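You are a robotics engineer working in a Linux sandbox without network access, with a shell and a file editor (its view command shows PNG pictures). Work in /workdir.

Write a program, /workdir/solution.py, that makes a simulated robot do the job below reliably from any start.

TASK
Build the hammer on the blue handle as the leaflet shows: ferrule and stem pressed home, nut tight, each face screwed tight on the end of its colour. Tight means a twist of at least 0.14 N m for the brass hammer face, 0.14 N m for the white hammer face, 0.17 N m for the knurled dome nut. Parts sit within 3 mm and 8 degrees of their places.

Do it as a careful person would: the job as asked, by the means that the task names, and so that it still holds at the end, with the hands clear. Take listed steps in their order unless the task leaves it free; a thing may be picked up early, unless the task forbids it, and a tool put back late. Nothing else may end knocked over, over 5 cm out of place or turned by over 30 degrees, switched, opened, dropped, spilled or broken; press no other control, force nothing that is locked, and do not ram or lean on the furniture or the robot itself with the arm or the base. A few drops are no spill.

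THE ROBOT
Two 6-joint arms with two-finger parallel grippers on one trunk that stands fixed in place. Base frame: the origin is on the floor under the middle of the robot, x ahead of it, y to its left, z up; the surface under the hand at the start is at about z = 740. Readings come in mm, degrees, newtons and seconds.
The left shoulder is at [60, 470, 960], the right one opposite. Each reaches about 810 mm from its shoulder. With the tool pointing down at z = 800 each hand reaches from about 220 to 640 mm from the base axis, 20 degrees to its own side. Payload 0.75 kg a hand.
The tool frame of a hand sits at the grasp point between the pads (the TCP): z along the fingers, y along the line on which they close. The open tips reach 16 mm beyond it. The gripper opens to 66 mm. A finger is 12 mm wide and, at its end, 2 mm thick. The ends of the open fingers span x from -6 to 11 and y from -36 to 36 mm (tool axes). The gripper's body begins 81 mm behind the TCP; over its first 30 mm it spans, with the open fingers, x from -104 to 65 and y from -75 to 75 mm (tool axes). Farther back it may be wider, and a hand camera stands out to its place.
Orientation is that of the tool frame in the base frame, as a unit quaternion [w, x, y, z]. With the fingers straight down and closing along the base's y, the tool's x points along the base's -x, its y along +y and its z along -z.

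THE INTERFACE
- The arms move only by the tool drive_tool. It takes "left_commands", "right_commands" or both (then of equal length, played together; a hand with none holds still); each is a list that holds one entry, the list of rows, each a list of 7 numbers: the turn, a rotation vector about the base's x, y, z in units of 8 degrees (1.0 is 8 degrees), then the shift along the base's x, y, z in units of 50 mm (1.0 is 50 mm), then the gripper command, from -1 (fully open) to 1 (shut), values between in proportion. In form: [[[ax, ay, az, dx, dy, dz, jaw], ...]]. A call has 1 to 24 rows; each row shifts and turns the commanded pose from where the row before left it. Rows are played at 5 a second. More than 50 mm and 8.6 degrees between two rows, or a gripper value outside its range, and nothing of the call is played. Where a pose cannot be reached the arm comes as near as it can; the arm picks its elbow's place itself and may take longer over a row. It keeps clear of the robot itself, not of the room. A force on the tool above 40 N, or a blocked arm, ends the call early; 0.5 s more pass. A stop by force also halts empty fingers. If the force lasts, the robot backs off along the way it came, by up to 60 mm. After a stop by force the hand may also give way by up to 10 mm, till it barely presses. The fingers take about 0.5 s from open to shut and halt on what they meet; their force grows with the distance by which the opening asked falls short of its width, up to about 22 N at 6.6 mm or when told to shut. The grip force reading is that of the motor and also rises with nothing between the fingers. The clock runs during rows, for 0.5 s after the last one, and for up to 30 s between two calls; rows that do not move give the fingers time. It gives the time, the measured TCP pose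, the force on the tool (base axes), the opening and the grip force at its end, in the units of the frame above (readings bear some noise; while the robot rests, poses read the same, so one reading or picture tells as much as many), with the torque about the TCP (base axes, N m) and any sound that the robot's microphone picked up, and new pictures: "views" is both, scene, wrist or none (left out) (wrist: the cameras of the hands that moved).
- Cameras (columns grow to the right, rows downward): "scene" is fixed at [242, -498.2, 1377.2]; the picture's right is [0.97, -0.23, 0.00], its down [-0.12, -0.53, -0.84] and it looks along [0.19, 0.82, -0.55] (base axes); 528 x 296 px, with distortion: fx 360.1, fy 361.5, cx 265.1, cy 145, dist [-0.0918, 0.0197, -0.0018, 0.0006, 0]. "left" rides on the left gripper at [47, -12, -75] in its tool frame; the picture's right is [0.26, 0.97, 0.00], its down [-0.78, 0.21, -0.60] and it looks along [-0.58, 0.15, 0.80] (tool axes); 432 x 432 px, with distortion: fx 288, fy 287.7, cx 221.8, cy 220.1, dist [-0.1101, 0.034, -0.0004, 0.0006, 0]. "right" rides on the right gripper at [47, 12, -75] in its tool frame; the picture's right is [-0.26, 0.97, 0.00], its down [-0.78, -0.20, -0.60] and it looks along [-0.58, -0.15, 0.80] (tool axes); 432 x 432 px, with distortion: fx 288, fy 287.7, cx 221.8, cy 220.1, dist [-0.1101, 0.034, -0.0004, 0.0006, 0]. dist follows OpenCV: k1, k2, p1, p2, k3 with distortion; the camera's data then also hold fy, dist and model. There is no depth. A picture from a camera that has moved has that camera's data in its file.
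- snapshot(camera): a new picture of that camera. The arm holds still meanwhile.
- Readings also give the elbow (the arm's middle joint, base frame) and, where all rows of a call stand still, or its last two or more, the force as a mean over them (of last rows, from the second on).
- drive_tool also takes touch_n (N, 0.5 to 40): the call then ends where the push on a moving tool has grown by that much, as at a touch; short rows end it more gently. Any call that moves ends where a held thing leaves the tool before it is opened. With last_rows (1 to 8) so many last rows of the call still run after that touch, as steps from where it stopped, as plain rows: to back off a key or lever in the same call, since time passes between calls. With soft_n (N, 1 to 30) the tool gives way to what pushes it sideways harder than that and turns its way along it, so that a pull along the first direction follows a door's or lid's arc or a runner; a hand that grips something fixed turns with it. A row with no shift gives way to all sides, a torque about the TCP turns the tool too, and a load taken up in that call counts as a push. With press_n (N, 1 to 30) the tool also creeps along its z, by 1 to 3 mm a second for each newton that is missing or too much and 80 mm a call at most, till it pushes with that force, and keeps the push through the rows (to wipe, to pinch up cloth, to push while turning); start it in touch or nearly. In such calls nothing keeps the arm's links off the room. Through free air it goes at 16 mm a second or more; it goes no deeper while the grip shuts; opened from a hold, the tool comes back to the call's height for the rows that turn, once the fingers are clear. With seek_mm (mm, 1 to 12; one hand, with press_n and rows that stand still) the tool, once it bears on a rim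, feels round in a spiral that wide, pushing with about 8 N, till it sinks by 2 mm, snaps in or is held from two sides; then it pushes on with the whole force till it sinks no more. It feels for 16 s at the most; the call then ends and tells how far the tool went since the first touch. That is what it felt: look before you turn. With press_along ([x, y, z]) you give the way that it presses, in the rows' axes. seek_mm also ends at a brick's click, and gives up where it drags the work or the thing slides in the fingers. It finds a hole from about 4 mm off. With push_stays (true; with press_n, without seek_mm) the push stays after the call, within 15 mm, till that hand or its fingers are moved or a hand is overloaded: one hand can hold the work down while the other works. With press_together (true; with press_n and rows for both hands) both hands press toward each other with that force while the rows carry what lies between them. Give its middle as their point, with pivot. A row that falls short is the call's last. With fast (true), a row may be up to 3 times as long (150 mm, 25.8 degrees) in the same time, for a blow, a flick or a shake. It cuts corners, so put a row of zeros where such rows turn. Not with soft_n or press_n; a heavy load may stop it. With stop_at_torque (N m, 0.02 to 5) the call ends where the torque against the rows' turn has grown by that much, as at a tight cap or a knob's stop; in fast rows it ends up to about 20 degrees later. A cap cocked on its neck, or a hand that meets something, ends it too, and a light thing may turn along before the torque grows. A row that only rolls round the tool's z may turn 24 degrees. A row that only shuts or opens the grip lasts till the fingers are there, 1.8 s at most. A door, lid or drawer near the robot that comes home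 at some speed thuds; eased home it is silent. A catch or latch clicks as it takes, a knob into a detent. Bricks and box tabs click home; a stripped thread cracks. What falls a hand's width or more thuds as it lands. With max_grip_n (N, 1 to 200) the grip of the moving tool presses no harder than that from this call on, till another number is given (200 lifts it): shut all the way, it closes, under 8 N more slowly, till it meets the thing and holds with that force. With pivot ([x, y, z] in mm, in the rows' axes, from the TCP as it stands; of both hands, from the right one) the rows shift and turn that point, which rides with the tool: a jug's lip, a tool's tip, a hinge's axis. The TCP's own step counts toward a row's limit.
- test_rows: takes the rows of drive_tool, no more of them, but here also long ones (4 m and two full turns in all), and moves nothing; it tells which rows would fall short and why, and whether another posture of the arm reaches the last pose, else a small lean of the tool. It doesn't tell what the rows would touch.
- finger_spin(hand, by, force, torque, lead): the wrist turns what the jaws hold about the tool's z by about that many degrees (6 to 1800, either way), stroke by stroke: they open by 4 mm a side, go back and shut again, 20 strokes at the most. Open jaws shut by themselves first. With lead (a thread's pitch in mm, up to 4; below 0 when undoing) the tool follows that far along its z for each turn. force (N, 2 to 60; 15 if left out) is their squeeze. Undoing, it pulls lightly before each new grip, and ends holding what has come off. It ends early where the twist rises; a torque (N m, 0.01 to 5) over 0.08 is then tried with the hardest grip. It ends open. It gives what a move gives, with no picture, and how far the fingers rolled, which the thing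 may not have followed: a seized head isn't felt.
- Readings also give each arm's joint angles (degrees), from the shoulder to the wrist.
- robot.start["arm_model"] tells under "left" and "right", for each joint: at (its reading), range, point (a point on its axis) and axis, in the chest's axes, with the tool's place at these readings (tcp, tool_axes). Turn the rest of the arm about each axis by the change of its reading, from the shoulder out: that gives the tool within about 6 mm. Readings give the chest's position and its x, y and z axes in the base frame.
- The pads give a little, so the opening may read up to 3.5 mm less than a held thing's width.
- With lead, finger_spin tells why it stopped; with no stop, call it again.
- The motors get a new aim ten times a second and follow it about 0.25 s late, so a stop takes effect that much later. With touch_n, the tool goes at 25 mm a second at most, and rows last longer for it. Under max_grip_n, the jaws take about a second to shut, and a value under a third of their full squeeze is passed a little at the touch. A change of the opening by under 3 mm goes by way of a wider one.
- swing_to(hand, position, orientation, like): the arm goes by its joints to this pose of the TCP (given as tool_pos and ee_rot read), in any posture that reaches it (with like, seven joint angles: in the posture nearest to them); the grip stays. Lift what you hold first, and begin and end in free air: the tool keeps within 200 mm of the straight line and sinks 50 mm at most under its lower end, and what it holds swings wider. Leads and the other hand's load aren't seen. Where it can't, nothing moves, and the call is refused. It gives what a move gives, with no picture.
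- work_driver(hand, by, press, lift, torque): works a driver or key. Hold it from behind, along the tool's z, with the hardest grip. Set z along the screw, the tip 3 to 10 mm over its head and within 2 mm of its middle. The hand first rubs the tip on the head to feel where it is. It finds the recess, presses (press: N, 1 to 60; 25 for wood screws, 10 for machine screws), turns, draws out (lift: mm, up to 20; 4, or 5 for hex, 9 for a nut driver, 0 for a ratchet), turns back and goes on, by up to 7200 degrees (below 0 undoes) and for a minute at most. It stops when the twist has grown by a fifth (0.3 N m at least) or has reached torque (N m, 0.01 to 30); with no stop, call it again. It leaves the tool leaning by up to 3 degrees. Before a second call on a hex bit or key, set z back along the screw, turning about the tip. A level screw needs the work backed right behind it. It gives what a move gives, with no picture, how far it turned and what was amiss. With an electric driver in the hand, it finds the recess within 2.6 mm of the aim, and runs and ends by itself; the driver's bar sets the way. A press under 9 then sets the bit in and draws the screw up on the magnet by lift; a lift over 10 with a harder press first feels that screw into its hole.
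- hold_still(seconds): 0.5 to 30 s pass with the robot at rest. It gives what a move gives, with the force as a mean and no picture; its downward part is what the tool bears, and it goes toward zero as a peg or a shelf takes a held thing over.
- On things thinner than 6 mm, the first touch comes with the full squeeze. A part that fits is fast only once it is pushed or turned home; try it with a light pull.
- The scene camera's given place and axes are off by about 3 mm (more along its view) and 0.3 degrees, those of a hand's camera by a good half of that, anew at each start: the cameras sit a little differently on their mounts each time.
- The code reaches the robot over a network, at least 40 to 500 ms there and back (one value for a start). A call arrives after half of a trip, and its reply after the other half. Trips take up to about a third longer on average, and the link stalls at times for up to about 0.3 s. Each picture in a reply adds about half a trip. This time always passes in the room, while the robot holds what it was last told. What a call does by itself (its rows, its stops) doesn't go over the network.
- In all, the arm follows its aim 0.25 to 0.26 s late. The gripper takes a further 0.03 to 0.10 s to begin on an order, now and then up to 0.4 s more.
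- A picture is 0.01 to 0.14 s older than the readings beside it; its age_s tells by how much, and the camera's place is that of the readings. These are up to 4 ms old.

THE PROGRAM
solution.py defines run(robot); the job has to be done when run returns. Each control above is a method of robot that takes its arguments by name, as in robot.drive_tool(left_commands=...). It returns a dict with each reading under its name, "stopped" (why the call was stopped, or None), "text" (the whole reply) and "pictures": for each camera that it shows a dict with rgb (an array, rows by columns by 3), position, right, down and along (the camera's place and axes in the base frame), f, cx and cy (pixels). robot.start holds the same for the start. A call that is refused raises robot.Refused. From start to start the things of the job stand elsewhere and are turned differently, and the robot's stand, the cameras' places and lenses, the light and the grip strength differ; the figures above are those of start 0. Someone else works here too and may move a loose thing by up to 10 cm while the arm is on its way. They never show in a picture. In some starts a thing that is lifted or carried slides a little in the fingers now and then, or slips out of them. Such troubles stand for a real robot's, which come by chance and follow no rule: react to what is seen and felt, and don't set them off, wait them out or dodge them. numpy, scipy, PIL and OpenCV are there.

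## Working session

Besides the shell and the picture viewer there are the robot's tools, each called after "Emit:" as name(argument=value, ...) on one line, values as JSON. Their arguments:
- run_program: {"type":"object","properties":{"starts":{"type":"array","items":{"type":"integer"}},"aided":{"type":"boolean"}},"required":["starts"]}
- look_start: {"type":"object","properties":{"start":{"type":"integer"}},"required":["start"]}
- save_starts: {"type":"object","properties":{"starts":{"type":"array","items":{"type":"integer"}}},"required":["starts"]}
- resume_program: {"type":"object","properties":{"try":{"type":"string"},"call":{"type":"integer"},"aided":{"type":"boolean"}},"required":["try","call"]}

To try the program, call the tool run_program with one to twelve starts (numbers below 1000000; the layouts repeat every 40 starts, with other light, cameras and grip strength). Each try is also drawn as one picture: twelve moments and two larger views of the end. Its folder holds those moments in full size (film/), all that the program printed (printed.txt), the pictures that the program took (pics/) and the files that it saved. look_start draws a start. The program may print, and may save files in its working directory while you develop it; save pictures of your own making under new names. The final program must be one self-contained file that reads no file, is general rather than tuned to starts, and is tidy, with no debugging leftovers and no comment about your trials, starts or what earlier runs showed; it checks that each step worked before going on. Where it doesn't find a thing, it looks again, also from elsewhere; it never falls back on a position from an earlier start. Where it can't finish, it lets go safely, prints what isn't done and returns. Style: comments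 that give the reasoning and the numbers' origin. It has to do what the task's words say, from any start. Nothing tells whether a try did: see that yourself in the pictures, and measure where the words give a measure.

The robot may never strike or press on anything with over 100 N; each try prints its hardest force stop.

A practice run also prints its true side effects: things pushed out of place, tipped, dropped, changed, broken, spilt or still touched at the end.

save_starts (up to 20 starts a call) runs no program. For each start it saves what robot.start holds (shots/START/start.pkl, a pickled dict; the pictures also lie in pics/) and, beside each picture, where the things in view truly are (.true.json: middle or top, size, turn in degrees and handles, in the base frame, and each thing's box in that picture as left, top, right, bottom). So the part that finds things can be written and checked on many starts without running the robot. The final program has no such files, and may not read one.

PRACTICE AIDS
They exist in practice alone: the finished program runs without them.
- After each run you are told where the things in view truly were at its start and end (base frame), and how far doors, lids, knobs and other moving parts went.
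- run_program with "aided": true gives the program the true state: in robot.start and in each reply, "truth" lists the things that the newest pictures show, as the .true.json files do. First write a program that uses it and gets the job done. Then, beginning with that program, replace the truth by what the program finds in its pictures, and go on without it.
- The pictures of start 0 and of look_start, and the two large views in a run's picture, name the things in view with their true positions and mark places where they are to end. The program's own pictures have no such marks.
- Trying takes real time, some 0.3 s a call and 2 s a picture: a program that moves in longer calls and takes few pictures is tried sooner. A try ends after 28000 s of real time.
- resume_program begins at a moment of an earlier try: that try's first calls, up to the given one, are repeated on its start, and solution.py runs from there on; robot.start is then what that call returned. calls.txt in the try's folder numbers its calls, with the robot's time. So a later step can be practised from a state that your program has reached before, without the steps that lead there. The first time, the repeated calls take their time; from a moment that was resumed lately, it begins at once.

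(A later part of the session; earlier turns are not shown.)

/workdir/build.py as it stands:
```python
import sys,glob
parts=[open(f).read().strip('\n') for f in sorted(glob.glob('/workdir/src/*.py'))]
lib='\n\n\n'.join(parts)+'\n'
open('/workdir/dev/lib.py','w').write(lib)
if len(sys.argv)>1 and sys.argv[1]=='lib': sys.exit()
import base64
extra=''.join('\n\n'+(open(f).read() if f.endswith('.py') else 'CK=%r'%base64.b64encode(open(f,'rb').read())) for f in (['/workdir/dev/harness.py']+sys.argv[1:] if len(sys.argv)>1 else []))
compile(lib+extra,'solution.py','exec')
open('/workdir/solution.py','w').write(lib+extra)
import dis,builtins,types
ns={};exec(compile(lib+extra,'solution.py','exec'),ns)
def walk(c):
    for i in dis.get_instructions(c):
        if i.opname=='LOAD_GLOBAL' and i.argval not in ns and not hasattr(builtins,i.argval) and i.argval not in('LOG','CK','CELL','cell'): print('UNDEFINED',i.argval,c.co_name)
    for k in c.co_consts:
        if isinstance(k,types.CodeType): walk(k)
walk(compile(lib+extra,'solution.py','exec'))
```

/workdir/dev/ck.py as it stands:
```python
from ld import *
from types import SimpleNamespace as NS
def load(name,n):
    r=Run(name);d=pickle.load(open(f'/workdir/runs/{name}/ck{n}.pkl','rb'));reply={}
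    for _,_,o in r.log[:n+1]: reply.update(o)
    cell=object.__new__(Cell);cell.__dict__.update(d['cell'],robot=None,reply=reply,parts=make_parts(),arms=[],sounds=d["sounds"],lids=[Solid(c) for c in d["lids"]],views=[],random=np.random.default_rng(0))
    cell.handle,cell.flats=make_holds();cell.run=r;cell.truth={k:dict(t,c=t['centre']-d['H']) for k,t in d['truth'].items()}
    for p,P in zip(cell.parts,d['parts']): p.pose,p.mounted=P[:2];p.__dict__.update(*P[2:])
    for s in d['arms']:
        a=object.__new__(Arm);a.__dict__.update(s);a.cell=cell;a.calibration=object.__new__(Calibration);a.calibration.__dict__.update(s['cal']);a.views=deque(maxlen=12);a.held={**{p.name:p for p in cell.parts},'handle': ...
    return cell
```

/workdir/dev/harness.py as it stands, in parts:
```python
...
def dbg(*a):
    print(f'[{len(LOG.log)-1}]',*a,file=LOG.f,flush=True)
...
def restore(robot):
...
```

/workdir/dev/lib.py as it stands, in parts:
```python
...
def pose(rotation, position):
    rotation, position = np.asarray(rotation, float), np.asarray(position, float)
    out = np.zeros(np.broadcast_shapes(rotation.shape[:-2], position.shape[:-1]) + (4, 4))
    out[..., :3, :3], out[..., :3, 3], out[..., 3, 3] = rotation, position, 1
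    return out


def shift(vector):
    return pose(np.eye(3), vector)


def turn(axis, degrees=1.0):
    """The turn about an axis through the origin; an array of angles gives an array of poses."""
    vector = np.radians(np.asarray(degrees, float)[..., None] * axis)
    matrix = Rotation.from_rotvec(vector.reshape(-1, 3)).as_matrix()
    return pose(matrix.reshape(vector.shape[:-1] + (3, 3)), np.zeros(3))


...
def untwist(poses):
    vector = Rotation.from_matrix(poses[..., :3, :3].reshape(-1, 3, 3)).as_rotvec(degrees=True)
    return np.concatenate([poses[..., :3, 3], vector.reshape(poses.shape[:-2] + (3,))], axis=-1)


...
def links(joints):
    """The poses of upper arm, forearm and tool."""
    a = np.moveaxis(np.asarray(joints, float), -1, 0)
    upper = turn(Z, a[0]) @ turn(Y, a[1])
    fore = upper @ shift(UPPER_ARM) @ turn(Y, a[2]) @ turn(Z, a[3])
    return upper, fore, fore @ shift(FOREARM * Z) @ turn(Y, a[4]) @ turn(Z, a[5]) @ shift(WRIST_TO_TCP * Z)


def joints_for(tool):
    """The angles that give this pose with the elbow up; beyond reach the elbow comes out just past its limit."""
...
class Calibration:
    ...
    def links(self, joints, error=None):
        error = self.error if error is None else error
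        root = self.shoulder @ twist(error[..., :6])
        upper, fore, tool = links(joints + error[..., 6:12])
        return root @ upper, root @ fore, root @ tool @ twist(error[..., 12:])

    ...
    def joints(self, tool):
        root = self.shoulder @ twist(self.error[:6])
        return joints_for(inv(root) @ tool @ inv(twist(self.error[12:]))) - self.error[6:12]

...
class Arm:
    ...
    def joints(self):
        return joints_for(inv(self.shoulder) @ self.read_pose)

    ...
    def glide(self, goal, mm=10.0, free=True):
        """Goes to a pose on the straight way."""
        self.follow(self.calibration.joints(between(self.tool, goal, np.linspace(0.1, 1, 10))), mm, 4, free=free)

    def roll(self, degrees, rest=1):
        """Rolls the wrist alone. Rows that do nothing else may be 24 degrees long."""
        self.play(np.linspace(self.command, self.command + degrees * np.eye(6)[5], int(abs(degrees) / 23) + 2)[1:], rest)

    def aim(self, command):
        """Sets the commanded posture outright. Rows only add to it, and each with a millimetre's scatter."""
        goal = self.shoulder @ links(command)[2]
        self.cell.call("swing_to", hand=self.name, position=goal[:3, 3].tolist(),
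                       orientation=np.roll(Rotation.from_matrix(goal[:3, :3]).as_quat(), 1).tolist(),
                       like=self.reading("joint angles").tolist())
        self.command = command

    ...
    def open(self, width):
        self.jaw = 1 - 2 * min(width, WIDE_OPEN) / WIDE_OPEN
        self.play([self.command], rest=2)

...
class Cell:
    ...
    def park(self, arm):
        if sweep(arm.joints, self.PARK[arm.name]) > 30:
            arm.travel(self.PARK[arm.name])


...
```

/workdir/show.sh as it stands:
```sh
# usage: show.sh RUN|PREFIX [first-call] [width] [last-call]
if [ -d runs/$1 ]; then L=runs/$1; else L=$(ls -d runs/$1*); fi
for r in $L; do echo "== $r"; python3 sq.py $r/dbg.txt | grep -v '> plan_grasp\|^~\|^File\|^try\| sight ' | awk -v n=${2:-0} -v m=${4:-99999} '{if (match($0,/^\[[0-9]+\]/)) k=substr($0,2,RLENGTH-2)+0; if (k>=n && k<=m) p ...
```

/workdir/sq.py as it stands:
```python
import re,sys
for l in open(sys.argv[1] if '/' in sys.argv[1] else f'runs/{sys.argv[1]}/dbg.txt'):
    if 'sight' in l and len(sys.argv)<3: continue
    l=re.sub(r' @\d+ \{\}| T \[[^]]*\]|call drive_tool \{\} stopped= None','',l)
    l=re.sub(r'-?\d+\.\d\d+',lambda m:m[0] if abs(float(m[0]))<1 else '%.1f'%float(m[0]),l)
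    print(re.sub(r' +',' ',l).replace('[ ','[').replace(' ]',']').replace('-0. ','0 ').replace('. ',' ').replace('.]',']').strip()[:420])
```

Emit:
run_program(starts=[36,25,18,24,28,29,3,16,21], aided=true)

```text
start 36: the program ran to its end; ended at 2383 s after 575 calls; force stops 0; side effects: none; picture: runs/049_start36/film.png
truly, at the start (base frame, mm): copper neck sleeve middle [344.0, -41.0, 771.0], turned -52.0 degrees; black hammer head middle [477.0, -30.0, 775.0], turned 108.0 degrees; hammer ferrule middle [432.0, 232.0, 760.0], turned 96.0 degrees; steel hammer stem middle [445.0, 329.0, 806.0], turned 164.0 degrees; knurled dome nut middle [287.0, 46.0, 756.0], turned 162.0 degrees; brass hammer face middle [513.0, -157.0, 750.0], turned -98.0 degrees; white hammer face middle [431.0, -189.0, 763.0], turned 113.0 degrees; drilled hammer handle middle [435.0, 105.0, 833.0], turned -90.0 degrees; orange tin lid middle [350.0, -198.0, 747.0], turned -90.0 degrees; steel holding block middle [435.0, 105.0, 772.0], turned -90.0 degrees; orange tin lid middle [428.0, -206.0, 747.0], turned -92.0 degrees; small wax tin middle [350.0, -285.0, 758.0], turned -90.0 degrees; hammer parts board middle [425.0, 105.0, 761.0], turned -90.0 degrees; small wax tin middle [440.0, -285.0, 758.0], turned -90.0 degrees; polish bottle middle [350.0, -365.0, 783.0], turned -90.0 degrees; polish bottle middle [440.0, -365.0, 783.0], turned -90.0 degrees
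truly, at the end (base frame, mm): copper neck sleeve middle [344.0, -41.0, 771.0], turned -52.0 degrees; black hammer head middle [477.0, -30.0, 775.0], turned 106.0 degrees; steel hammer stem middle [403.0, 439.0, 751.0], turned -78.0 degrees; knurled dome nut middle [287.0, 46.0, 756.0], turned 162.0 degrees; brass hammer face middle [513.0, -157.0, 750.0], turned -98.0 degrees; white hammer face middle [431.0, -189.0, 763.0], turned 113.0 degrees; polish bottle middle [440.0, -365.0, 783.0], turned -90.0 degrees; polish bottle middle [350.0, -365.0, 783.0], turned -90.0 degrees; small wax tin middle [440.0, -285.0, 758.0], turned -90.0 degrees; brown polish stand middle [540.0, -306.0, 755.0], turned -90.0 degrees; small wax tin middle [350.0, -285.0, 758.0], turned -90.0 degrees; drilled hammer handle middle [435.0, 106.0, 833.0], turned -91.0 degrees; yellow duster middle [392.0, 537.0, 761.0], its own corners [[437.0, 430.0, 741.0], [432.0, 508.0, 741.0], [341.0, 626.0, 743.0], [390.0, 446.0, 749.0]], 19% lying open; orange tin lid middle [428.0, -206.0, 747.0], turned -92.0 degrees; pink cloth middle [636.0, 484.0, 764.0], its own corners [[641.0, 591.0, 741.0], [630.0, 498.0, 741.0], [573.0, 446.0, 782.0], [619.0, 551.0, 751.0]], 23% lying open; orange tin lid middle [350.0, -198.0, 747.0], turned -90.0 degrees
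Trouble: the stem is nowhere to be seen
Trouble: the stem is nowhere to be seen
Trouble: the stem is nowhere to be seen
Trouble: the stem is nowhere to be seen
Trouble: the stem is nowhere to be seen
Trouble: the stem is nowhere to be seen
Trouble: the stem is nowhere to be seen
Trouble: the stem is nowhere to be seen
Trouble: the stem is nowhere to be seen
Not done: stem, sleeve, head, nut, brass face, white face.
calls 576 real 4357 cpu 2459 rss 1658

start 25: the program ran to its end; ended at 1735 s after 1055 calls; force stops 0; side effects: none; picture: runs/049_start25/film.png
truly, at the start (base frame, mm): copper neck sleeve middle [441.0, -162.0, 771.0], turned 3.0 degrees; black hammer head middle [527.0, -80.0, 775.0], turned 101.0 degrees; hammer ferrule middle [483.0, 320.0, 746.0], turned 14.0 degrees; steel hammer stem middle [401.0, 43.0, 806.0], turned -4.0 degrees; knurled dome nut middle [313.0, 124.0, 749.0], turned -101.0 degrees; brass hammer face middle [382.0, -70.0, 763.0], turned -112.0 degrees; white hammer face middle [354.0, -19.0, 763.0], turned -84.0 degrees; drilled hammer handle middle [485.0, 55.0, 833.0], turned -90.0 degrees; orange tin lid middle [400.0, -248.0, 747.0], turned -90.0 degrees; steel holding block middle [485.0, 55.0, 772.0], turned -90.0 degrees; orange tin lid middle [490.0, -248.0, 747.0], turned -90.0 degrees; hammer parts board middle [475.0, 55.0, 761.0], turned -90.0 degrees; small wax tin middle [400.0, -335.0, 758.0], turned -90.0 degrees; yellow duster middle [442.0, 487.0, 761.0], its own corners [[488.0, 379.0, 741.0], [482.0, 458.0, 741.0], [391.0, 576.0, 743.0], [441.0, 396.0, 750.0]], 19% lying open; small wax tin middle [490.0, -335.0, 758.0], turned -90.0 degrees; polish bottle middle [400.0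, -415.0, 783.0], turned -90.0 degrees
truly, at the end (base frame, mm): copper neck sleeve middle [484.0, 55.0, 928.0], turned 75.0 degrees; black hammer head middle [483.0, 55.0, 958.0], turned 92.0 degrees; hammer ferrule middle [484.0, 55.0, 901.0], turned 59.0 degrees; steel hammer stem middle [484.0, 55.0, 929.0], turned -39.0 degrees; knurled dome nut middle [484.0, 55.0, 980.0], turned -79.0 degrees; brass hammer face middle [483.0, 22.0, 958.0], turned -180.0 degrees; white hammer face middle [483.0, 88.0, 958.0], turned -1.0 degrees; polish bottle middle [490.0, -415.0, 783.0], turned -90.0 degrees; small wax tin middle [490.0, -335.0, 758.0], turned -90.0 degrees; small wax tin middle [400.0, -335.0, 758.0], turned -90.0 degrees; yellow duster middle [442.0, 487.0, 761.0], its own corners [[488.0, 379.0, 741.0], [482.0, 458.0, 741.0], [391.0, 576.0, 743.0], [441.0, 396.0, 750.0]], 19% lying open; orange tin lid middle [490.0, -248.0, 747.0], turned -90.0 degrees; orange tin lid middle [400.0, -248.0, 747.0], turned -90.0 degrees; brown polish stand middle [590.0, -356.0, 755.0], turned -90.0 degrees; pink cloth middle [686.0, 434.0, 764.0], its own corners [[691.0, 541.0, 741.0], [680.0, 448.0, 741.0], [623.0, 396.0, 782.0], [669.0, 501.0, 751.0]], 23% lying open; drilled hammer handle middle [484.0, 55.0, 833.0], turned -101.0 degrees
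Trouble: the ferrule does not go on
Trouble: the ferrule does not snap, so it is turned over
Trouble: the ferrule does not go on
The hammer is built.
calls 1056 real 2465 cpu 121 rss 386

start 18: the program ran to its end; ended at 1653 s after 548 calls; force stops 0; side effects: none; picture: runs/049_start18/film.png
truly, at the start (base frame, mm): copper neck sleeve middle [517.0, -134.0, 771.0], turned -91.0 degrees; black hammer head middle [477.0, -80.0, 775.0], turned 106.0 degrees; hammer ferrule middle [362.0, 306.0, 748.0], turned -78.0 degrees; steel hammer stem middle [601.0, 63.0, 777.0], turned -112.0 degrees; knurled dome nut middle [310.0, 58.0, 763.0], turned -165.0 degrees; brass hammer face middle [386.0, -28.0, 763.0], turned -9.0 degrees; white hammer face middle [345.0, -155.0, 763.0], turned -4.0 degrees; drilled hammer handle middle [435.0, 55.0, 833.0], turned -90.0 degrees; steel holding block middle [435.0, 55.0, 772.0], turned -90.0 degrees; hammer parts board middle [425.0, 55.0, 761.0], turned -90.0 degrees; orange t-shirt middle [505.0, -694.0, 752.0], its own corners (two of the hem, then the upper outer ends) [[311.0, -691.0, 745.0], [307.0, -704.0, 765.0], [459.0, -776.0, 759.0], [454.0, -614.0, 759.0]], the middle of its top edge [615.0, -708.0, 759.0], 37% lying open; polish bottle middle [350.0, -415.0, 783.0], turned -90.0 degrees; polish bottle middle [440.0, -415.0, 783.0], turned -90.0 degrees; yellow duster middle [393.0, 487.0, 761.0], its own corners [[438.0, 379.0, 741.0], [432.0, 458.0, 741.0], [341.0, 576.0, 743.0], [391.0, 396.0, 750.0]], 19% lying open; hammer leaflet middle [708.0, 74.0, 875.0], turned -90.0 degrees
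truly, at the end (base frame, mm): copper neck sleeve middle [434.0, 55.0, 928.0], turned -21.0 degrees; black hammer head middle [526.0, -35.0, 768.0], turned 5.0 degrees; hammer ferrule middle [435.0, 55.0, 901.0], turned 149.0 degrees; steel hammer stem middle [435.0, 55.0, 929.0], turned -28.0 degrees; knurled dome nut middle [310.0, 58.0, 763.0], turned -165.0 degrees; brass hammer face middle [386.0, -28.0, 763.0], turned -9.0 degrees; white hammer face middle [345.0, -155.0, 763.0], turned -4.0 degrees; drilled hammer handle middle [435.0, 55.0, 833.0], turned -90.0 degrees; steel holding block middle [435.0, 55.0, 772.0], turned -90.0 degrees; hammer parts board middle [425.0, 55.0, 761.0], turned -90.0 degrees; hammer leaflet middle [709.0, 74.0, 875.0], turned -90.0 degrees; yellow duster middle [393.0, 487.0, 761.0], its own corners [[438.0, 379.0, 741.0], [432.0, 458.0, 741.0], [341.0, 576.0, 743.0], [391.0, 396.0, 750.0]], 19% lying open; pink cloth middle [636.0, 434.0, 764.0], its own corners [[641.0, 541.0, 741.0], [630.0, 447.0, 741.0], [574.0, 396.0, 782.0], [620.0, 500.0, 751.0]], 23% lying open
Trouble: the stem is no longer in the left hand
Trouble: the stem is nowhere to be seen
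Trouble: the stem is nowhere to be seen
Trouble: stopped in row 12 (right hand): the held thing left the tool; the commanded pose is now the measured one
Trouble: neither hand can get at the head
Trouble: neither hand can get at the head
Trouble: neither hand can get at the head
Trouble: neither hand can get at the head
Trouble: neither hand can get at the head
Trouble: neither hand can get at the head
Trouble: neither hand can get at the head
Trouble: neither hand can get at the head
Not done: head, nut, brass face, white face.
calls 549 real 1919 cpu 583 rss 683

start 24: the program ran to its end; ended at 1223 s after 621 calls; force stops 1, the hardest at 40 N; side effects: hammer handle tipped; picture: runs/049_start24/film.png
truly, at the start (base frame, mm): copper neck sleeve middle [220.0, 262.0, 752.0], turned -108.0 degrees; black hammer head middle [427.0, -80.0, 775.0], turned 111.0 degrees; hammer ferrule middle [475.0, 5.0, 760.0], turned -180.0 degrees; steel hammer stem middle [388.0, 232.0, 806.0], turned 111.0 degrees; knurled dome nut middle [300.0, 89.0, 763.0], turned 72.0 degrees; brass hammer face middle [440.0, 174.0, 763.0], turned 172.0 degrees; white hammer face middle [258.0, 12.0, 763.0], turned 140.0 degrees; drilled hammer handle middle [385.0, 55.0, 833.0], turned -90.0 degrees; steel holding block middle [385.0, 55.0, 772.0], turned -90.0 degrees; hammer parts board middle [375.0, 55.0, 761.0], turned -90.0 degrees; orange tin lid middle [390.0, -248.0, 747.0], turned -90.0 degrees; orange tin lid middle [300.0, -248.0, 747.0], turned -90.0 degrees; hammer leaflet middle [628.0, 65.0, 875.0], turned -90.0 degrees; small wax tin middle [390.0, -335.0, 758.0], turned -90.0 degrees; small wax tin middle [300.0, -335.0, 758.0], turned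 -90.0 degrees; yellow duster middle [343.0, 487.0, 761.0], its own corners [[388.0, 379.0, 741.0], [382.0, 458.0, 741.0], [291.0, 576.0, 743.0], [341.0, 396.0, 750.0]], 19% lying open
truly, at the end (base frame, mm): copper neck sleeve middle [367.0, -55.0, 773.0], turned -90.0 degrees; black hammer head middle [337.0, -54.0, 770.0], turned -2.0 degrees; hammer ferrule middle [394.0, -56.0, 776.0], turned -85.0 degrees; steel hammer stem middle [366.0, -55.0, 773.0], turned -60.0 degrees; knurled dome nut middle [316.0, -53.0, 766.0], turned -93.0 degrees; brass hammer face middle [359.0, -143.0, 763.0], turned 38.0 degrees; white hammer face middle [258.0, 12.0, 763.0], turned 140.0 degrees; polish bottle middle [390.0, -415.0, 783.0], turned -90.0 degrees; small wax tin middle [390.0, -335.0, 758.0], turned -90.0 degrees; brown polish stand middle [490.0, -356.0, 755.0], turned -90.0 degrees; polish bottle middle [300.0, -415.0, 783.0], turned -90.0 degrees; pink cloth middle [586.0, 434.0, 764.0], its own corners [[591.0, 541.0, 741.0], [580.0, 447.0, 741.0], [524.0, 396.0, 782.0], [570.0, 500.0, 751.0]], 23% lying open; orange tin lid middle [390.0, -248.0, 747.0], turned -90.0 degrees; small wax tin middle [300.0, -335.0, 758.0], turned -90.0 degrees; yellow duster middle [343.0, 487.0, 761.0], its own corners [[388.0, 379.0, 741.0], [382.0, 458.0, 741.0], [291.0, 576.0, 743.0], [341.0, 396.0, 750.0]], 19% lying open; orange tin lid middle [300.0, -248.0, 747.0], turned -90.0 degrees
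Trouble: stopped in row 11 (left hand): the held thing left the tool; the commanded pose is now the measured one
Trouble: stopped in row 7 (left hand): the force on the tool passed its limit at 40 N (the readings are from after the stop); the commanded pose is now the measured one
Trouble: the left hand shut to 0 mm on the head
Trouble: the left hand shut to 0 mm on the head
Trouble: the left hand shut to 0 mm on the head
Trouble: the left hand shut to 0 mm on the head
Trouble: the left hand shut to 0 mm on the head
Trouble: the left hand shut to 0 mm on the head
Trouble: the left hand shut to 0 mm on the head
Not done: brass face, white face.
calls 622 real 1697 cpu 204 rss 405

start 28: the program ran to its end; ended at 1239 s after 751 calls; force stops 0; side effects: none; picture: runs/049_start28/film.png
truly, at the start (base frame, mm): copper neck sleeve middle [472.0, 228.0, 771.0], turned -105.0 degrees; black hammer head middle [527.0, -30.0, 775.0], turned 109.0 degrees; hammer ferrule middle [315.0, 154.0, 746.0], turned 44.0 degrees; steel hammer stem middle [451.0, 383.0, 792.0], turned 94.0 degrees; knurled dome nut middle [337.0, -92.0, 756.0], turned 74.0 degrees; brass hammer face middle [507.0, -93.0, 763.0], turned 113.0 degrees; white hammer face middle [409.0, -174.0, 749.0], turned 33.0 degrees; drilled hammer handle middle [485.0, 105.0, 833.0], turned -90.0 degrees; steel holding block middle [485.0, 105.0, 772.0], turned -90.0 degrees; orange tin lid middle [387.0, -208.0, 747.0], turned -87.0 degrees; hammer parts board middle [475.0, 105.0, 761.0], turned -90.0 degrees; small wax tin middle [400.0, -285.0, 758.0], turned -90.0 degrees; orange tin lid middle [490.0, -198.0, 747.0], turned -90.0 degrees; polish bottle middle [400.0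, -365.0, 783.0], turned -90.0 degrees; small wax tin middle [490.0, -285.0, 758.0], turned -90.0 degrees
truly, at the end (base frame, mm): copper neck sleeve middle [484.0, 106.0, 928.0], turned -16.0 degrees; black hammer head middle [484.0, 106.0, 958.0], turned 95.0 degrees; hammer ferrule middle [484.0, 106.0, 901.0], turned 76.0 degrees; steel hammer stem middle [484.0, 106.0, 929.0], turned 135.0 degrees; knurled dome nut middle [484.0, 106.0, 980.0], turned 92.0 degrees; brass hammer face middle [484.0, 73.0, 958.0], turned 0.0 degrees; white hammer face middle [484.0, 139.0, 958.0], turned 0.0 degrees; polish bottle middle [490.0, -365.0, 783.0], turned -90.0 degrees; small wax tin middle [490.0, -285.0, 758.0], turned -90.0 degrees; small wax tin middle [400.0, -285.0, 758.0], turned -90.0 degrees; brown polish stand middle [590.0, -306.0, 755.0], turned -90.0 degrees; drilled hammer handle middle [484.0, 106.0, 833.0], turned -89.0 degrees; yellow duster middle [442.0, 537.0, 761.0], its own corners [[488.0, 429.0, 741.0], [482.0, 508.0, 741.0], [391.0, 626.0, 743.0], [441.0, 446.0, 750.0]], 19% lying open; orange tin lid middle [386.0, -210.0, 747.0], turned -87.0 degrees; orange tin lid middle [490.0, -198.0, 747.0], turned -90.0 degrees; steel holding block middle [484.0, 105.0, 772.0], turned -90.0 degrees
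Trouble: the ferrule does not snap, so it is turned over
The hammer is built.
calls 752 real 1896 cpu 120 rss 396

start 29: the program ran to its end; ended at 1515 s after 794 calls; force stops 0; side effects: none; picture: runs/049_start29/film.png
truly, at the start (base frame, mm): copper neck sleeve middle [561.0, -14.0, 759.0], turned 171.0 degrees; black hammer head middle [477.0, -30.0, 775.0], turned 110.0 degrees; hammer ferrule middle [416.0, 356.0, 748.0], turned -178.0 degrees; steel hammer stem middle [495.0, 212.0, 806.0], turned 32.0 degrees; knurled dome nut middle [374.0, -74.0, 763.0], turned -122.0 degrees; brass hammer face middle [418.0, -180.0, 756.0], turned 70.0 degrees; white hammer face middle [315.0, 153.0, 763.0], turned 52.0 degrees; drilled hammer handle middle [435.0, 105.0, 833.0], turned -90.0 degrees; orange tin lid middle [350.0, -198.0, 747.0], turned -90.0 degrees; steel holding block middle [435.0, 105.0, 772.0], turned -90.0 degrees; hammer parts board middle [425.0, 105.0, 761.0], turned -90.0 degrees; orange tin lid middle [447.0, -203.0, 747.0], turned -92.0 degrees; small wax tin middle [350.0, -285.0, 758.0], turned -90.0 degrees; small wax tin middle [440.0, -285.0, 758.0], turned -90.0 degrees; polish bottle middle [350.0, -365.0, 783.0], turned -90.0 degrees
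truly, at the end (base frame, mm): copper neck sleeve middle [434.0, 105.0, 928.0], turned 139.0 degrees; black hammer head middle [434.0, 105.0, 958.0], turned 97.0 degrees; hammer ferrule middle [434.0, 105.0, 901.0], turned 106.0 degrees; steel hammer stem middle [434.0, 105.0, 929.0], turned 27.0 degrees; knurled dome nut middle [434.0, 105.0, 980.0], turned 174.0 degrees; brass hammer face middle [434.0, 72.0, 958.0], turned 0.0 degrees; white hammer face middle [434.0, 138.0, 958.0], turned 0.0 degrees; polish bottle middle [440.0, -365.0, 783.0], turned -90.0 degrees; polish bottle middle [350.0, -365.0, 783.0], turned -90.0 degrees; small wax tin middle [440.0, -285.0, 758.0], turned -90.0 degrees; brown polish stand middle [540.0, -306.0, 755.0], turned -90.0 degrees; small wax tin middle [350.0, -285.0, 758.0], turned -90.0 degrees; drilled hammer handle middle [434.0, 105.0, 833.0], turned -92.0 degrees; yellow duster middle [392.0, 537.0, 761.0], its own corners [[438.0, 429.0, 741.0], [432.0, 508.0, 741.0], [341.0, 626.0, 743.0], [391.0, 446.0, 750.0]], 19% lying open; orange tin lid middle [447.0, -203.0, 747.0], turned -92.0 degrees; pink cloth middle [636.0, 484.0, 764.0], its own corners [[641.0, 591.0, 741.0], [630.0, 498.0, 741.0], [573.0, 446.0, 782.0], [619.0, 551.0, 751.0]], 23% lying open
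Trouble: the head does not go on
The hammer is built.
calls 795 real 2106 cpu 120 rss 355

start 3: the program ran to its end; ended at 337 s after 120 calls; force stops 0; side effects: hammer face nylon is still touched; picture: runs/049_start3/film.png
truly, at the start (base frame, mm): copper neck sleeve middle [267.0, -48.0, 752.0], turned -70.0 degrees; black hammer head middle [477.0, -80.0, 775.0], turned 105.0 degrees; hammer ferrule middle [319.0, 271.0, 760.0], turned -30.0 degrees; steel hammer stem middle [366.0, 281.0, 806.0], turned 7.0 degrees; knurled dome nut middle [499.0, -155.0, 763.0], turned -68.0 degrees; brass hammer face middle [340.0, 6.0, 763.0], turned -34.0 degrees; white hammer face middle [505.0, 55.0, 763.0], turned -177.0 degrees; drilled hammer handle middle [435.0, 55.0, 833.0], turned -90.0 degrees; steel holding block middle [435.0, 55.0, 772.0], turned -90.0 degrees; hammer parts board middle [425.0, 55.0, 761.0], turned -90.0 degrees; orange tin lid middle [350.0, -248.0, 747.0], turned -90.0 degrees; orange tin lid middle [440.0, -248.0, 747.0], turned -90.0 degrees; small wax tin middle [350.0, -335.0, 758.0], turned -90.0 degrees
truly, at the end (base frame, mm): copper neck sleeve middle [267.0, -48.0, 752.0], turned -70.0 degrees; black hammer head middle [477.0, -80.0, 775.0], turned 104.0 degrees; steel hammer stem middle [366.0, 281.0, 806.0], turned 7.0 degrees; knurled dome nut middle [499.0, -155.0, 763.0], turned -68.0 degrees; brass hammer face middle [340.0, 6.0, 763.0], turned -34.0 degrees; white hammer face middle [416.0, 31.0, 952.0], turned 7.0 degrees; drilled hammer handle middle [435.0, 55.0, 833.0], turned -90.0 degrees; steel holding block middle [435.0, 55.0, 772.0], turned -90.0 degrees; hammer parts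 board middle [425.0, 55.0, 761.0], turned -90.0 degrees; hammer leaflet middle [699.0, 34.0, 875.0], turned -91.0 degrees; orange tin lid middle [440.0, -248.0, 747.0], turned -90.0 degrees; orange tin lid middle [350.0, -248.0, 747.0], turned -90.0 degrees; yellow duster middle [392.0, 487.0, 761.0], its own corners [[438.0, 379.0, 741.0], [432.0, 458.0, 741.0], [341.0, 576.0, 743.0], [391.0, 396.0, 750.0]], 19% lying open; pink cloth middle [636.0, 434.0, 764.0], its own corners [[641.0, 541.0, 741.0], [630.0, 448.0, 741.0], [573.0, 396.0, 782.0], [619.0, 501.0, 751.0]], 23% lying open; small wax tin middle [440.0, -335.0, 758.0], turned -90.0 degrees; small wax tin middle [350.0, -335.0, 758.0], turned -90.0 degrees
Trouble: there is no place to stand the white face
Trouble: there is no place to stand the white face
Trouble: there is no place to stand the white face
Trouble: there is no place to stand the white face
Trouble: there is no place to stand the white face
Trouble: there is no place to stand the white face
Trouble: there is no place to stand the white face
Trouble: there is no place to stand the white face
Trouble: there is no place to stand the white face
Trouble: there is no place to stand the white face
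Trouble: there is no place to stand the white face
Trouble: there is no place to stand the white face
Trouble: there is no place to stand the white face
Trouble: there is no place to stand the white face
Trouble: there is no place to stand the white face
Not done: ferrule, stem, sleeve, head, nut, brass face, white face.
calls 121 real 696 cpu 180 rss 418

start 16: the program ran to its end; ended at 1847 s after 1179 calls; force stops 0; side effects: none; picture: runs/049_start16/film.png
truly, at the start (base frame, mm): copper neck sleeve middle [389.0, 20.0, 771.0], turned -71.0 degrees; black hammer head middle [527.0, -80.0, 775.0], turned 106.0 degrees; hammer ferrule middle [365.0, 223.0, 760.0], turned -17.0 degrees; steel hammer stem middle [572.0, 136.0, 806.0], turned 95.0 degrees; knurled dome nut middle [413.0, -202.0, 749.0], turned 86.0 degrees; brass hammer face middle [372.0, 140.0, 763.0], turned -106.0 degrees; white hammer face middle [564.0, -209.0, 749.0], turned 131.0 degrees; drilled hammer handle middle [485.0, 55.0, 833.0], turned -90.0 degrees; steel holding block middle [485.0, 55.0, 772.0], turned -90.0 degrees; hammer parts board middle [475.0, 55.0, 761.0], turned -90.0 degrees; orange tin lid middle [368.0, -244.0, 747.0], turned -94.0 degrees; hammer leaflet middle [723.0, 45.0, 875.0], turned -91.0 degrees; small wax tin middle [400.0, -335.0, 758.0], turned -90.0 degrees; orange tin lid middle [490.0, -248.0, 747.0], turned -90.0 degrees
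truly, at the end (base frame, mm): copper neck sleeve middle [483.0, 55.0, 928.0], turned -88.0 degrees; black hammer head middle [483.0, 55.0, 958.0], turned 89.0 degrees; hammer ferrule middle [484.0, 55.0, 901.0], turned 120.0 degrees; steel hammer stem middle [484.0, 55.0, 929.0], turned 76.0 degrees; knurled dome nut middle [484.0, 55.0, 980.0], turned -53.0 degrees; brass hammer face middle [483.0, 22.0, 958.0], turned 180.0 degrees; white hammer face middle [483.0, 89.0, 958.0], turned 0.0 degrees; polish bottle middle [490.0, -415.0, 783.0], turned -90.0 degrees; polish bottle middle [400.0, -415.0, 783.0], turned -90.0 degrees; small wax tin middle [490.0, -335.0, 758.0], turned -90.0 degrees; small wax tin middle [400.0, -335.0, 758.0], turned -90.0 degrees; yellow duster middle [442.0, 487.0, 761.0], its own corners [[488.0, 379.0, 741.0], [482.0, 458.0, 741.0], [391.0, 576.0, 743.0], [441.0, 396.0, 750.0]], 19% lying open; orange tin lid middle [490.0, -248.0, 747.0], turned -90.0 degrees; brown polish stand middle [590.0, -356.0, 755.0], turned -90.0 degrees; orange tin lid middle [368.0, -244.0, 747.0], turned -94.0 degrees; drilled hammer handle middle [484.0, 55.0, 833.0], turned -86.0 degrees
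Trouble: the ferrule does not snap, so it is turned over
Trouble: the ferrule does not go on
Trouble: the ferrule does not snap, so it is turned over
The hammer is built.
calls 1180 real 2607 cpu 145 rss 398

start 21: the program ran to its end; ended at 2176 s after 485 calls; force stops 0; side effects: none; picture: runs/049_start21/film.png
truly, at the start (base frame, mm): copper neck sleeve middle [299.0, 323.0, 771.0], turned 120.0 degrees; black hammer head middle [427.0, -30.0, 775.0], turned 107.0 degrees; hammer ferrule middle [363.0, 14.0, 760.0], turned 17.0 degrees; steel hammer stem middle [379.0, 248.0, 806.0], turned -43.0 degrees; knurled dome nut middle [469.0, 90.0, 763.0], turned -26.0 degrees; brass hammer face middle [289.0, 122.0, 763.0], turned -101.0 degrees; white hammer face middle [396.0, 196.0, 763.0], turned 157.0 degrees; drilled hammer handle middle [385.0, 105.0, 833.0], turned -90.0 degrees; steel holding block middle [385.0, 105.0, 772.0], turned -90.0 degrees; hammer parts board middle [375.0, 105.0, 761.0], turned -90.0 degrees; orange tin lid middle [300.0, -198.0, 747.0], turned -90.0 degrees; orange tin lid middle [390.0, -198.0, 747.0], turned -90.0 degrees; small wax tin middle [300.0, -285.0, 758.0], turned -90.0 degrees; hammer leaflet middle [636.0, 88.0, 875.0], turned -93.0 degrees; small wax tin middle [390.0, -285.0, 758.0], turned -90.0 degrees; yellow duster middle [342.0, 537.0, 761.0], its own corners [[388.0, 429.0, 741.0], [382.0, 508.0, 741.0], [291.0, 626.0, 743.0], [341.0, 446.0, 750.0]], 19% lying open
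truly, at the end (base frame, mm): copper neck sleeve middle [299.0, 323.0, 771.0], turned 120.0 degrees; black hammer head middle [427.0, -30.0, 775.0], turned 107.0 degrees; hammer ferrule middle [363.0, 14.0, 760.0], turned 17.0 degrees; steel hammer stem middle [379.0, 248.0, 806.0], turned -43.0 degrees; knurled dome nut middle [469.0, 90.0, 763.0], turned -26.0 degrees; brass hammer face middle [289.0, 122.0, 763.0], turned -101.0 degrees; white hammer face middle [396.0, 196.0, 763.0], turned 157.0 degrees; polish bottle middle [390.0, -365.0, 783.0], turned -90.0 degrees; brown polish stand middle [490.0, -306.0, 755.0], turned -90.0 degrees; small wax tin middle [390.0, -285.0, 758.0], turned -90.0 degrees; polish bottle middle [300.0, -365.0, 783.0], turned -90.0 degrees; pink cloth middle [586.0, 484.0, 764.0], its own corners [[591.0, 591.0, 741.0], [580.0, 498.0, 741.0], [523.0, 446.0, 782.0], [569.0, 551.0, 751.0]], 23% lying open; small wax tin middle [300.0, -285.0, 758.0], turned -90.0 degrees; drilled hammer handle middle [385.0, 105.0, 833.0], turned -90.0 degrees; orange tin lid middle [390.0, -198.0, 747.0], turned -90.0 degrees; yellow duster middle [342.0, 537.0, 761.0], its own corners [[388.0, 429.0, 741.0], [382.0, 508.0, 741.0], [291.0, 626.0, 743.0], [341.0, 446.0, 750.0]], 19% lying open
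Trouble: the ferrule is nowhere to be seen
Trouble: the ferrule is nowhere to be seen
Trouble: the ferrule is nowhere to be seen
Trouble: the ferrule is nowhere to be seen
Trouble: the ferrule is nowhere to be seen
Trouble: the ferrule is nowhere to be seen
Trouble: the ferrule is nowhere to be seen
Trouble: the ferrule is nowhere to be seen
Trouble: the ferrule is nowhere to be seen
Not done: ferrule, stem, sleeve, head, nut, brass face, white face.
calls 486 real 3778 cpu 2129 rss 1538
```

```bash
cd /workdir; bash show.sh 049_start24 0 200 | grep -E 'TROUBLE|DONE|heard|call ' | cut -c1-230| head -20; N=$(bash show.sh 049_start24 | grep -m1 'passed its limit' | sed 's/\[\([0-9]*\)\].*/\1/'); bash show.sh 049_start24 $((N-45)) 170 $((N+12)) | grep -v checkp
```

```text
[54] DONE
[80] heard: snap
[86] DONE ferrule
[109] heard: snap
[115] DONE stem
[180] DONE sleeve
[211] DONE head
[410] DONE nut
[422] call drive_tool {} stopped= stopped in row 11 (left hand): the held thing left the tool; the commanded pose is now the measured one heard: thud | stopped in row 11 (left hand): the held thing le
[422] TROUBLE stopped in row 11 (left hand): the held thing left the tool; the commanded pose is now the measured one @ screw_on fetch put_down travel follow play
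[453] call drive_tool {} stopped= stopped in row 7 (left hand): the force on the tool passed its limit at 40 N (the readings are from after the stop); the commanded pose is now the measured one heard:
[453] TROUBLE stopped in row 7 (left hand): the force on the tool passed its limit at 40 N (the readings are from after the stop); the commanded pose is now the measured one @ screw_on fetch pick loca
[515] TROUBLE the left hand shut to 0 mm on the head @ screw_on steady take
[530] TROUBLE the left hand shut to 0 mm on the head @ screw_on steady take
[547] TROUBLE the left hand shut to 0 mm on the head @ screw_on steady take
[560] TROUBLE the left hand shut to 0 mm on the head @ screw_on steady take
[575] TROUBLE the left hand shut to 0 mm on the head @ screw_on steady take
[593] TROUBLE the left hand shut to 0 mm on the head @ screw_on steady take
[611] TROUBLE the left hand shut to 0 mm on the head @ screw_on steady take
== runs/049_start24
[410] hammer l 540 0.65 [0.2 0.04 -1.9] [-1.1 -0.4 204.6] TRUTH head [-1 0 204] tilt
[410] gap nut 0.3 sup 0.66 ang 87 nut [-1 0 226] tilt 0 yaw -89.0
[410] DONE nut
[410] > locate brass face t 739
[410] < plan_grasp 3.9 left pitch 10 open 46
[414] seen brass face 113 0.61 [-0.4 0.9 0.9]
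[414] > take left brass face t 749
[420] inhand left at [5.0 0.01 7.8] pitch 11.0 w 27.3 92 0.78 centre [55.1 119.3 53.0] tilt 0.1 TRUTH brass face [55 120 51] tilt 1 yaw 172.0
[420] > put_down left t 758
[422] call drive_tool {} stopped= stopped in row 11 (left hand): the held thing left the tool; the commanded pose is now the measured one heard: thud | stopped in row 11 
[422] TROUBLE stopped in row 11 (left hand): the held thing left the tool; the commanded pose is now the measured one @ screw_on fetch put_down travel follow play
[424] > locate brass face t 770
[429] left hand out of reach, approached as far as the arm can: row 5 (row 5: the arm is stretched; short by 11.0 mm and 0.0 degrees)
[431] left hand out of reach, approached as far as the arm can: row 1 (row 1: the arm is stretched; short by 11.0 mm and 1.0 degrees)
[433] left hand out of reach, approached as far as the arm can: row 1 (row 1: the arm is stretched; short by 26.0 mm and 8.0 degrees)
[439] left hand out of reach, approached as far as the arm can: row 4 (row 4: the arm would meet the other arm; short by 22.0 mm and 5.0 degrees)
[442] left hand out of reach, approached as far as the arm can: row 6 (row 6: joint 6 at its end (1 is at the shoulder); short by 9.0 mm and 2.0 degrees)
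[445] > look_closely t 812
[446] left hand out of reach, approached as far as the arm can: row 7 (row 7: joint 6 at its end (1 is at the shoulder); short by 11.0 mm and 3.0 degrees)
[449] left hand out of reach, approached as far as the arm can: row 1 (row 1: joint 6 at its end (1 is at the shoulder); short by 20.0 mm and 6.0 degrees)
[453] call drive_tool {} stopped= stopped in row 7 (left hand): the force on the tool passed its limit at 40 N (the readings are from after the stop); the commanded pose 
[453] TROUBLE stopped in row 7 (left hand): the force on the tool passed its limit at 40 N (the readings are from after the stop); the commanded pose is now the measured 
[453] > locate brass face t 851
```

```bash
cd /workdir; cat > /tmp/a11.py <<'E'
import sys,time; sys.path.insert(0,'/workdir/dev')
from ck import *
cell=load('049_start24',422);r=cell.run;a=cell.arms[0]
cmd=links(a.command)[2]
for n in range(421,454):
    k,kw,o=r.log[n]
    if 'left_tool_pos' not in o: continue
    cell.reply.update(o)
    if 'left_commands' in kw:
        rows=np.array(kw['left_commands'][0])
        if n>422:
            for w in rows: cmd=pose((turn(w[:3]*8)@cmd)[:3,:3],cmd[:3,3]+w[3:6]*50)
        print(n,len(rows),'q',a.joints.round(1),'cmd-q',(joints_for(cmd)-a.joints).round(1),o['left_joint angles'],o.get('heard') or '')
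print(r.log[422][2]['text'][:600]); print(r.log[422][2].keys())
E
python3 /tmp/a11.py
```

```text
421 20 q [-51.8  30.1  58.3  -5.1  64.2 -29.7] cmd-q [-20.3   5.4   2.4 -31.  -13.1  39.3] [51.8, 30.3, 0.0, 58.0, 5.1, 64.4, 29.7] 
422 19 q [-72.1  35.6  60.7 -36.1  51.1   9.6] cmd-q [ 0. -0.  0. -0. -0.  0.] [72.1, 35.6, 0.0, 60.7, 36.2, 51.1, -9.8] thud
423 3 q [-72.5  35.4  60.6 -36.5  50.7   9.7] cmd-q [ 0.4  0.2  0.1  0.5  0.4 -0.1] [72.5, 35.5, 0.0, 60.5, 36.5, 50.7, -9.7] 
424 8 q [-70.8  27.9  63.3 -37.4  53.3  11. ] cmd-q [ 0.7 -0.5  2.   0.1 -0.1  0.8] [70.8, 28.0, 0.0, 63.1, 37.4, 53.4, -11.0] 
425 13 q [-70.8  20.5  79.   -2.6  49.9 -91.8] cmd-q [ 2.1 -0.4  3.6 -5.6 -4.   4.2] [70.8, 20.6, 0.0, 79.0, 2.6, 49.7, 91.7] 
426 12 q [ -69.8   16.7   89.7   14.3   50.2 -154.8] cmd-q [ 2.2 -1.   5.8 -2.9 -9.2  1. ] [69.8, 16.7, 0.0, 89.7, -14.3, 50.1, 154.8] 
427 3 q [ -69.8   16.5   89.9   14.3   50.  -155. ] cmd-q [ 2.1 -0.8  5.6 -2.9 -9.   1.1] [69.8, 16.5, 0.0, 89.9, -14.3, 49.9, 155.0] 
429 9 q [ -73.    56.    23.4   13.9   73.8 -149.8] cmd-q [  1.1  -2.    8.9  -2.9 -11.4  -0.5] [72.9, 59.0, 0.0, 17.5, -13.7, 76.5, 149.0] 
431 20 q [ -71.5   55.3   23.4   13.    75.7 -147.6] cmd-q [ 50.  -18.4  49.4 -65.4  16.8  67.8] [71.5, 59.1, 0.0, 15.8, -12.8, 79.4, 146.7] 
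433 16 q [ -71.5   55.2   23.4   12.9   75.8 -147.5] cmd-q [ 17.3 -26.8  21.1  -7.7  -6.7  70.6] [71.5, 59.0, 0.0, 15.7, -12.7, 79.5, 146.6] 
434 16 q [-48.1  -1.7 111.7  14.   63.6 -93.2] cmd-q [ 34.2  -0.8 -26.  -14.9  16.6  93.9] [48.1, -1.6, 0.0, 111.5, -14.0, 63.7, 93.1] 
439 17 q [ -58.    10.4  107.6   11.9   62.4 -130. ] cmd-q [ 44.1 -11.2 -24.  -12.8  18.2 130.9] [57.9, 10.4, 0.0, 107.6, -11.9, 62.3, 129.9] 
442 13 q [ -67.4   33.9   89.5    0.    58.7 -174.9] cmd-q [ 25.2 -29.5   8.6   6.8  10.5  91. ] [67.4, 33.9, 0.0, 89.5, 0.0, 58.6, 174.8] 
443 12 q [ -54.1    6.5  107.7   13.6   64.5 -114.1] cmd-q [ 40.1  -8.9 -24.2 -14.5  16.3 115.1] [54.0, 6.6, 0.0, 107.5, -13.4, 64.5, 114.0] 
446 21 q [ -68.2   32.1   91.2    1.6   60.1 -174.8] cmd-q [ 54.3 -34.6  -7.8  -2.6  20.8 175.8] [68.2, 32.1, 0.0, 91.2, -1.7, 60.0, 174.7] 
449 20 q [ -68.1   33.5   89.9    0.    59.2 -175.2] cmd-q [ 16.5 -28.7   3.7   6.9  26.3  35. ] [68.1, 33.5, 0.0, 89.8, 0.0, 59.3, 175.1] 
450 19 q [-42.9  11.3 106.1  10.4  56.5 -53.5] cmd-q [ 29.  -13.9 -22.7 -11.4  23.7  54.6] [43.0, 11.4, 0.0, 106.0, -10.4, 56.5, 53.5] 
453 15 q [-54.3  34.4  90.2   9.5  50.8 -84.2] cmd-q [ 40.4 -37.   -6.9 -10.4  30.6  85.3] [54.3, 34.5, 0.0, 90.1, -9.5, 50.8, 84.2] thud
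time_s: 766.7
left_tool_pos: [167.1, -160.0, 997.7]
left_ee_rot: [0.08, 0.507, 0.768, -0.383]
left_ft_force: [1.2, -1.2, -4.3]
left_torque: [0.1, -0.14, -0.12]
left_gripper_width: 0.0
left_grasp_force: 17.9
left_joint angles: [72.1, 35.6, 0.0, 60.7, 36.2, 51.1, -9.8]
left_elbow: [128.9, 257.9, 1168.8]
right_tool_pos: [452.9, -367.6, 1101.8]
right_ee_rot: [0.136, -0.126, 0.982, 0.02]
right_ft_force: [-0.7, 0.1, -0.1]
right_torque: [-0.04, -0.12, -0.02]
right_gripper_width: 41.9
right_grasp_force: 0.0
right_joint angles: [14.5, -1.2, 0.0, 84.9, 0.3, 80.5, -0.2]
right_elbow: [111.9, -456.9, 1261.
dict_keys(['stopped', 'text', 'time_s', 'left_tool_pos', 'left_ee_rot', 'left_ft_force', 'left_torque', 'left_gripper_width', 'left_grasp_force', 'left_joint angles', 'left_elbow', 'right_tool_pos', 'right_ee_rot', 'right_ft_force', 'right_torque', 'right_gripper_width', 'right_grasp_force', 'right_joint angles', 'right_elbow', "left joints allow a turn about the tool's z of", 'chest position', 'chest axes', 'heard', 'stopped in row 11 (left hand)', 'truth', 'pictures'])
```

```bash
cd /workdir; cat > /tmp/a12.py <<'E'
import sys,time; sys.path.insert(0,'/workdir/dev')
from ck import *
name,ck,end,side=sys.argv[1],int(sys.argv[2]),int(sys.argv[3]),sys.argv[4]
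cell=load(name,ck);r=cell.run;a=cell.arms[side=='right']
cmd=links(a.command)[2]
for n in range(ck+1,end):
    k,kw,o=r.log[n]
    if side+'_commands' in kw:
        cell.reply.update(o);rows=np.array(kw[side+'_commands'][0])
        for w in rows: cmd=pose((turn(w[:3]*8)@cmd)[:3,:3],cmd[:3,3]+w[3:6]*50)
        m=inv(a.shoulder)@a.read_pose
        print(n,o['time_s'],len(rows),'sum',(rows[:,:6].sum(0)*[8,8,8,50,50,50]).round(),'cmd-meas',(cmd[:3,3]-m[:3,3]).round(1),untwist(cmd@inv(m))[3:].round(1),(joints_for(cmd)-a.joints).round(1))
E
python3 /tmp/a12.py 049_start24 410 423 left | tail -5;python3 /tmp/a12.py 049_start24 422 430 left
```

```text
417 753.9 2 sum [-0. -0.  0.  1. -1.  3.] cmd-meas [ 4.8 -0.5  7.9] [-0.9 -0.6 -0. ] [ 0.4 -0.8 -0.3 -0.3  0.1  0.6]
418 755.3 3 sum [0. 0. 0. 0. 0. 0.] cmd-meas [ 5.1 -0.9  8.3] [-1.  -0.7 -0. ] [ 0.4 -0.8 -0.3 -0.3  0.   0.6]
419 757.5 8 sum [-1. -1. -1.  3. -3. 55.] cmd-meas [ 8.6 -4.  21.4] [-2.2 -2.  -0.6] [ 0.4 -2.2 -0.7 -0.3 -0.1  1.1]
421 764.1 20 sum [   5.  -22. -128.  -30. -181.  194.] cmd-meas [ 0.7 -0.5  9.4] [-0.5 -0.7 -0.4] [ 0.  -0.3 -1.   0.1  0.5  0.5]
422 766.7 19 sum [   8.  -24.  -62. -130.  -39. -206.] cmd-meas [ 118.7  113.9 -173.5] [ 25.9 -25.2 -18.3] [ 8.4  7.7  9.3 27.2  5.  19.9]
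423 768.1 3 sum [0. 0. 0. 0. 0. 0.] cmd-meas [ 4.   2.2 -4.4] [ 0.8 -0.1  0.1] [ 0.4  0.2  0.1  0.5  0.4 -0.1]
424 770.4 8 sum [-3. -1. -1.  8. 28. 55.] cmd-meas [ 5.8  6.5 -8.6] [ 1.1 -0.2  0.2] [ 0.7 -0.5  2.   0.1 -0.1  0.8]
425 773.9 13 sum [ 21.  37.  76.  69.  76. -66.] cmd-meas [  5.6   4.  -12.5] [-2.2  2.7 -0.1] [ 2.1 -0.4  3.6 -5.6 -4.   4.2]
426 776.9 12 sum [ -3.  14.  53.  36.  62. -36.] cmd-meas [  6.9   3.1 -16.6] [-4.9  1.3  0.3] [ 2.2 -1.   5.8 -2.9 -9.2  1. ]
427 778.3 3 sum [0. 0. 0. 0. 0. 0.] cmd-meas [  6.9   2.7 -17. ] [-4.7  1.2  0.2] [ 2.1 -0.8  5.6 -2.9 -9.   1.1]
429 780.5 9 sum [  -2.   -3.   -3.   25. -172.  -10.] cmd-meas [  3.7 -10.6 -21.2] [-5.   1.4 -1.3] [  1.1  -2.    8.9  -2.9 -11.4  -0.5]
```

```bash
cd /workdir; cat > dev/x18.py <<'E'
def main(robot):
    cell=restore(robot);a=cell.arms[0];a.held=None
    def show(t): dbg(t,a.joints.round(1),(a.command-a.joints).round(1))
    a.aim(a.joints+a.lead.mean(axis=0));show('aim')
    a.open(40);show('open')
    a.glide(shift(40*Z)@a.tool);show('up')
    a.roll(-150);show('roll')
    a.aim(a.command);show('aim')
    a.roll(150);show('roll')
    cell.park(a);show('park')
    a.aim(a.command);show('aim')
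E
python3 build.py runs/049_start24/ck422.pkl dev/x18.py
```

```text
(no output)
```

Emit:
resume_program(try="049_start24", call=422)

```text
start 24: the program ran to its end; ended at 782 s after 8 calls; force stops 0; side effects: none; picture: runs/050_start24/film.png
truly, at the start (base frame, mm): copper neck sleeve middle [220.0, 262.0, 752.0], turned -108.0 degrees; black hammer head middle [427.0, -80.0, 775.0], turned 111.0 degrees; hammer ferrule middle [475.0, 5.0, 760.0], turned -180.0 degrees; steel hammer stem middle [388.0, 232.0, 806.0], turned 111.0 degrees; knurled dome nut middle [300.0, 89.0, 763.0], turned 72.0 degrees; brass hammer face middle [440.0, 174.0, 763.0], turned 172.0 degrees; white hammer face middle [258.0, 12.0, 763.0], turned 140.0 degrees; drilled hammer handle middle [385.0, 55.0, 833.0], turned -90.0 degrees; steel holding block middle [385.0, 55.0, 772.0], turned -90.0 degrees; hammer parts board middle [375.0, 55.0, 761.0], turned -90.0 degrees; orange tin lid middle [390.0, -248.0, 747.0], turned -90.0 degrees; orange tin lid middle [300.0, -248.0, 747.0], turned -90.0 degrees; hammer leaflet middle [628.0, 65.0, 875.0], turned -90.0 degrees; small wax tin middle [390.0, -335.0, 758.0], turned -90.0 degrees; small wax tin middle [300.0, -335.0, 758.0], turned -90.0 degrees; yellow duster middle [343.0, 487.0, 761.0], its own corners [[388.0, 379.0, 741.0], [382.0, 458.0, 741.0], [291.0, 576.0, 743.0], [341.0, 396.0, 750.0]], 19% lying open
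truly, at the end (base frame, mm): black hammer head middle [384.0, 55.0, 958.0], turned 94.0 degrees; hammer ferrule middle [384.0, 55.0, 901.0], turned -137.0 degrees; steel hammer stem middle [384.0, 55.0, 929.0], turned -170.0 degrees; knurled dome nut middle [384.0, 55.0, 980.0], turned -89.0 degrees; brass hammer face middle [203.0, -212.0, 749.0], turned 67.0 degrees; white hammer face middle [258.0, 12.0, 763.0], turned 140.0 degrees; polish bottle middle [390.0, -415.0, 783.0], turned -90.0 degrees; small wax tin middle [390.0, -335.0, 758.0], turned -90.0 degrees; brown polish stand middle [490.0, -356.0, 755.0], turned -90.0 degrees; pink cloth middle [586.0, 434.0, 764.0], its own corners [[591.0, 541.0, 741.0], [580.0, 447.0, 741.0], [524.0, 396.0, 782.0], [570.0, 500.0, 751.0]], 23% lying open; polish bottle middle [300.0, -415.0, 783.0], turned -90.0 degrees; yellow duster middle [343.0, 487.0, 761.0], its own corners [[388.0, 379.0, 741.0], [382.0, 458.0, 741.0], [291.0, 576.0, 743.0], [341.0, 396.0, 750.0]], 19% lying open; orange tin lid middle [390.0, -248.0, 747.0], turned -90.0 degrees; small wax tin middle [300.0, -335.0, 758.0], turned -90.0 degrees; orange tin lid middle [300.0, -248.0, 747.0], turned -90.0 degrees; drilled hammer handle middle [384.0, 55.0, 833.0], turned -92.0 degrees
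calls 9 real 7 cpu 1 rss 91
```

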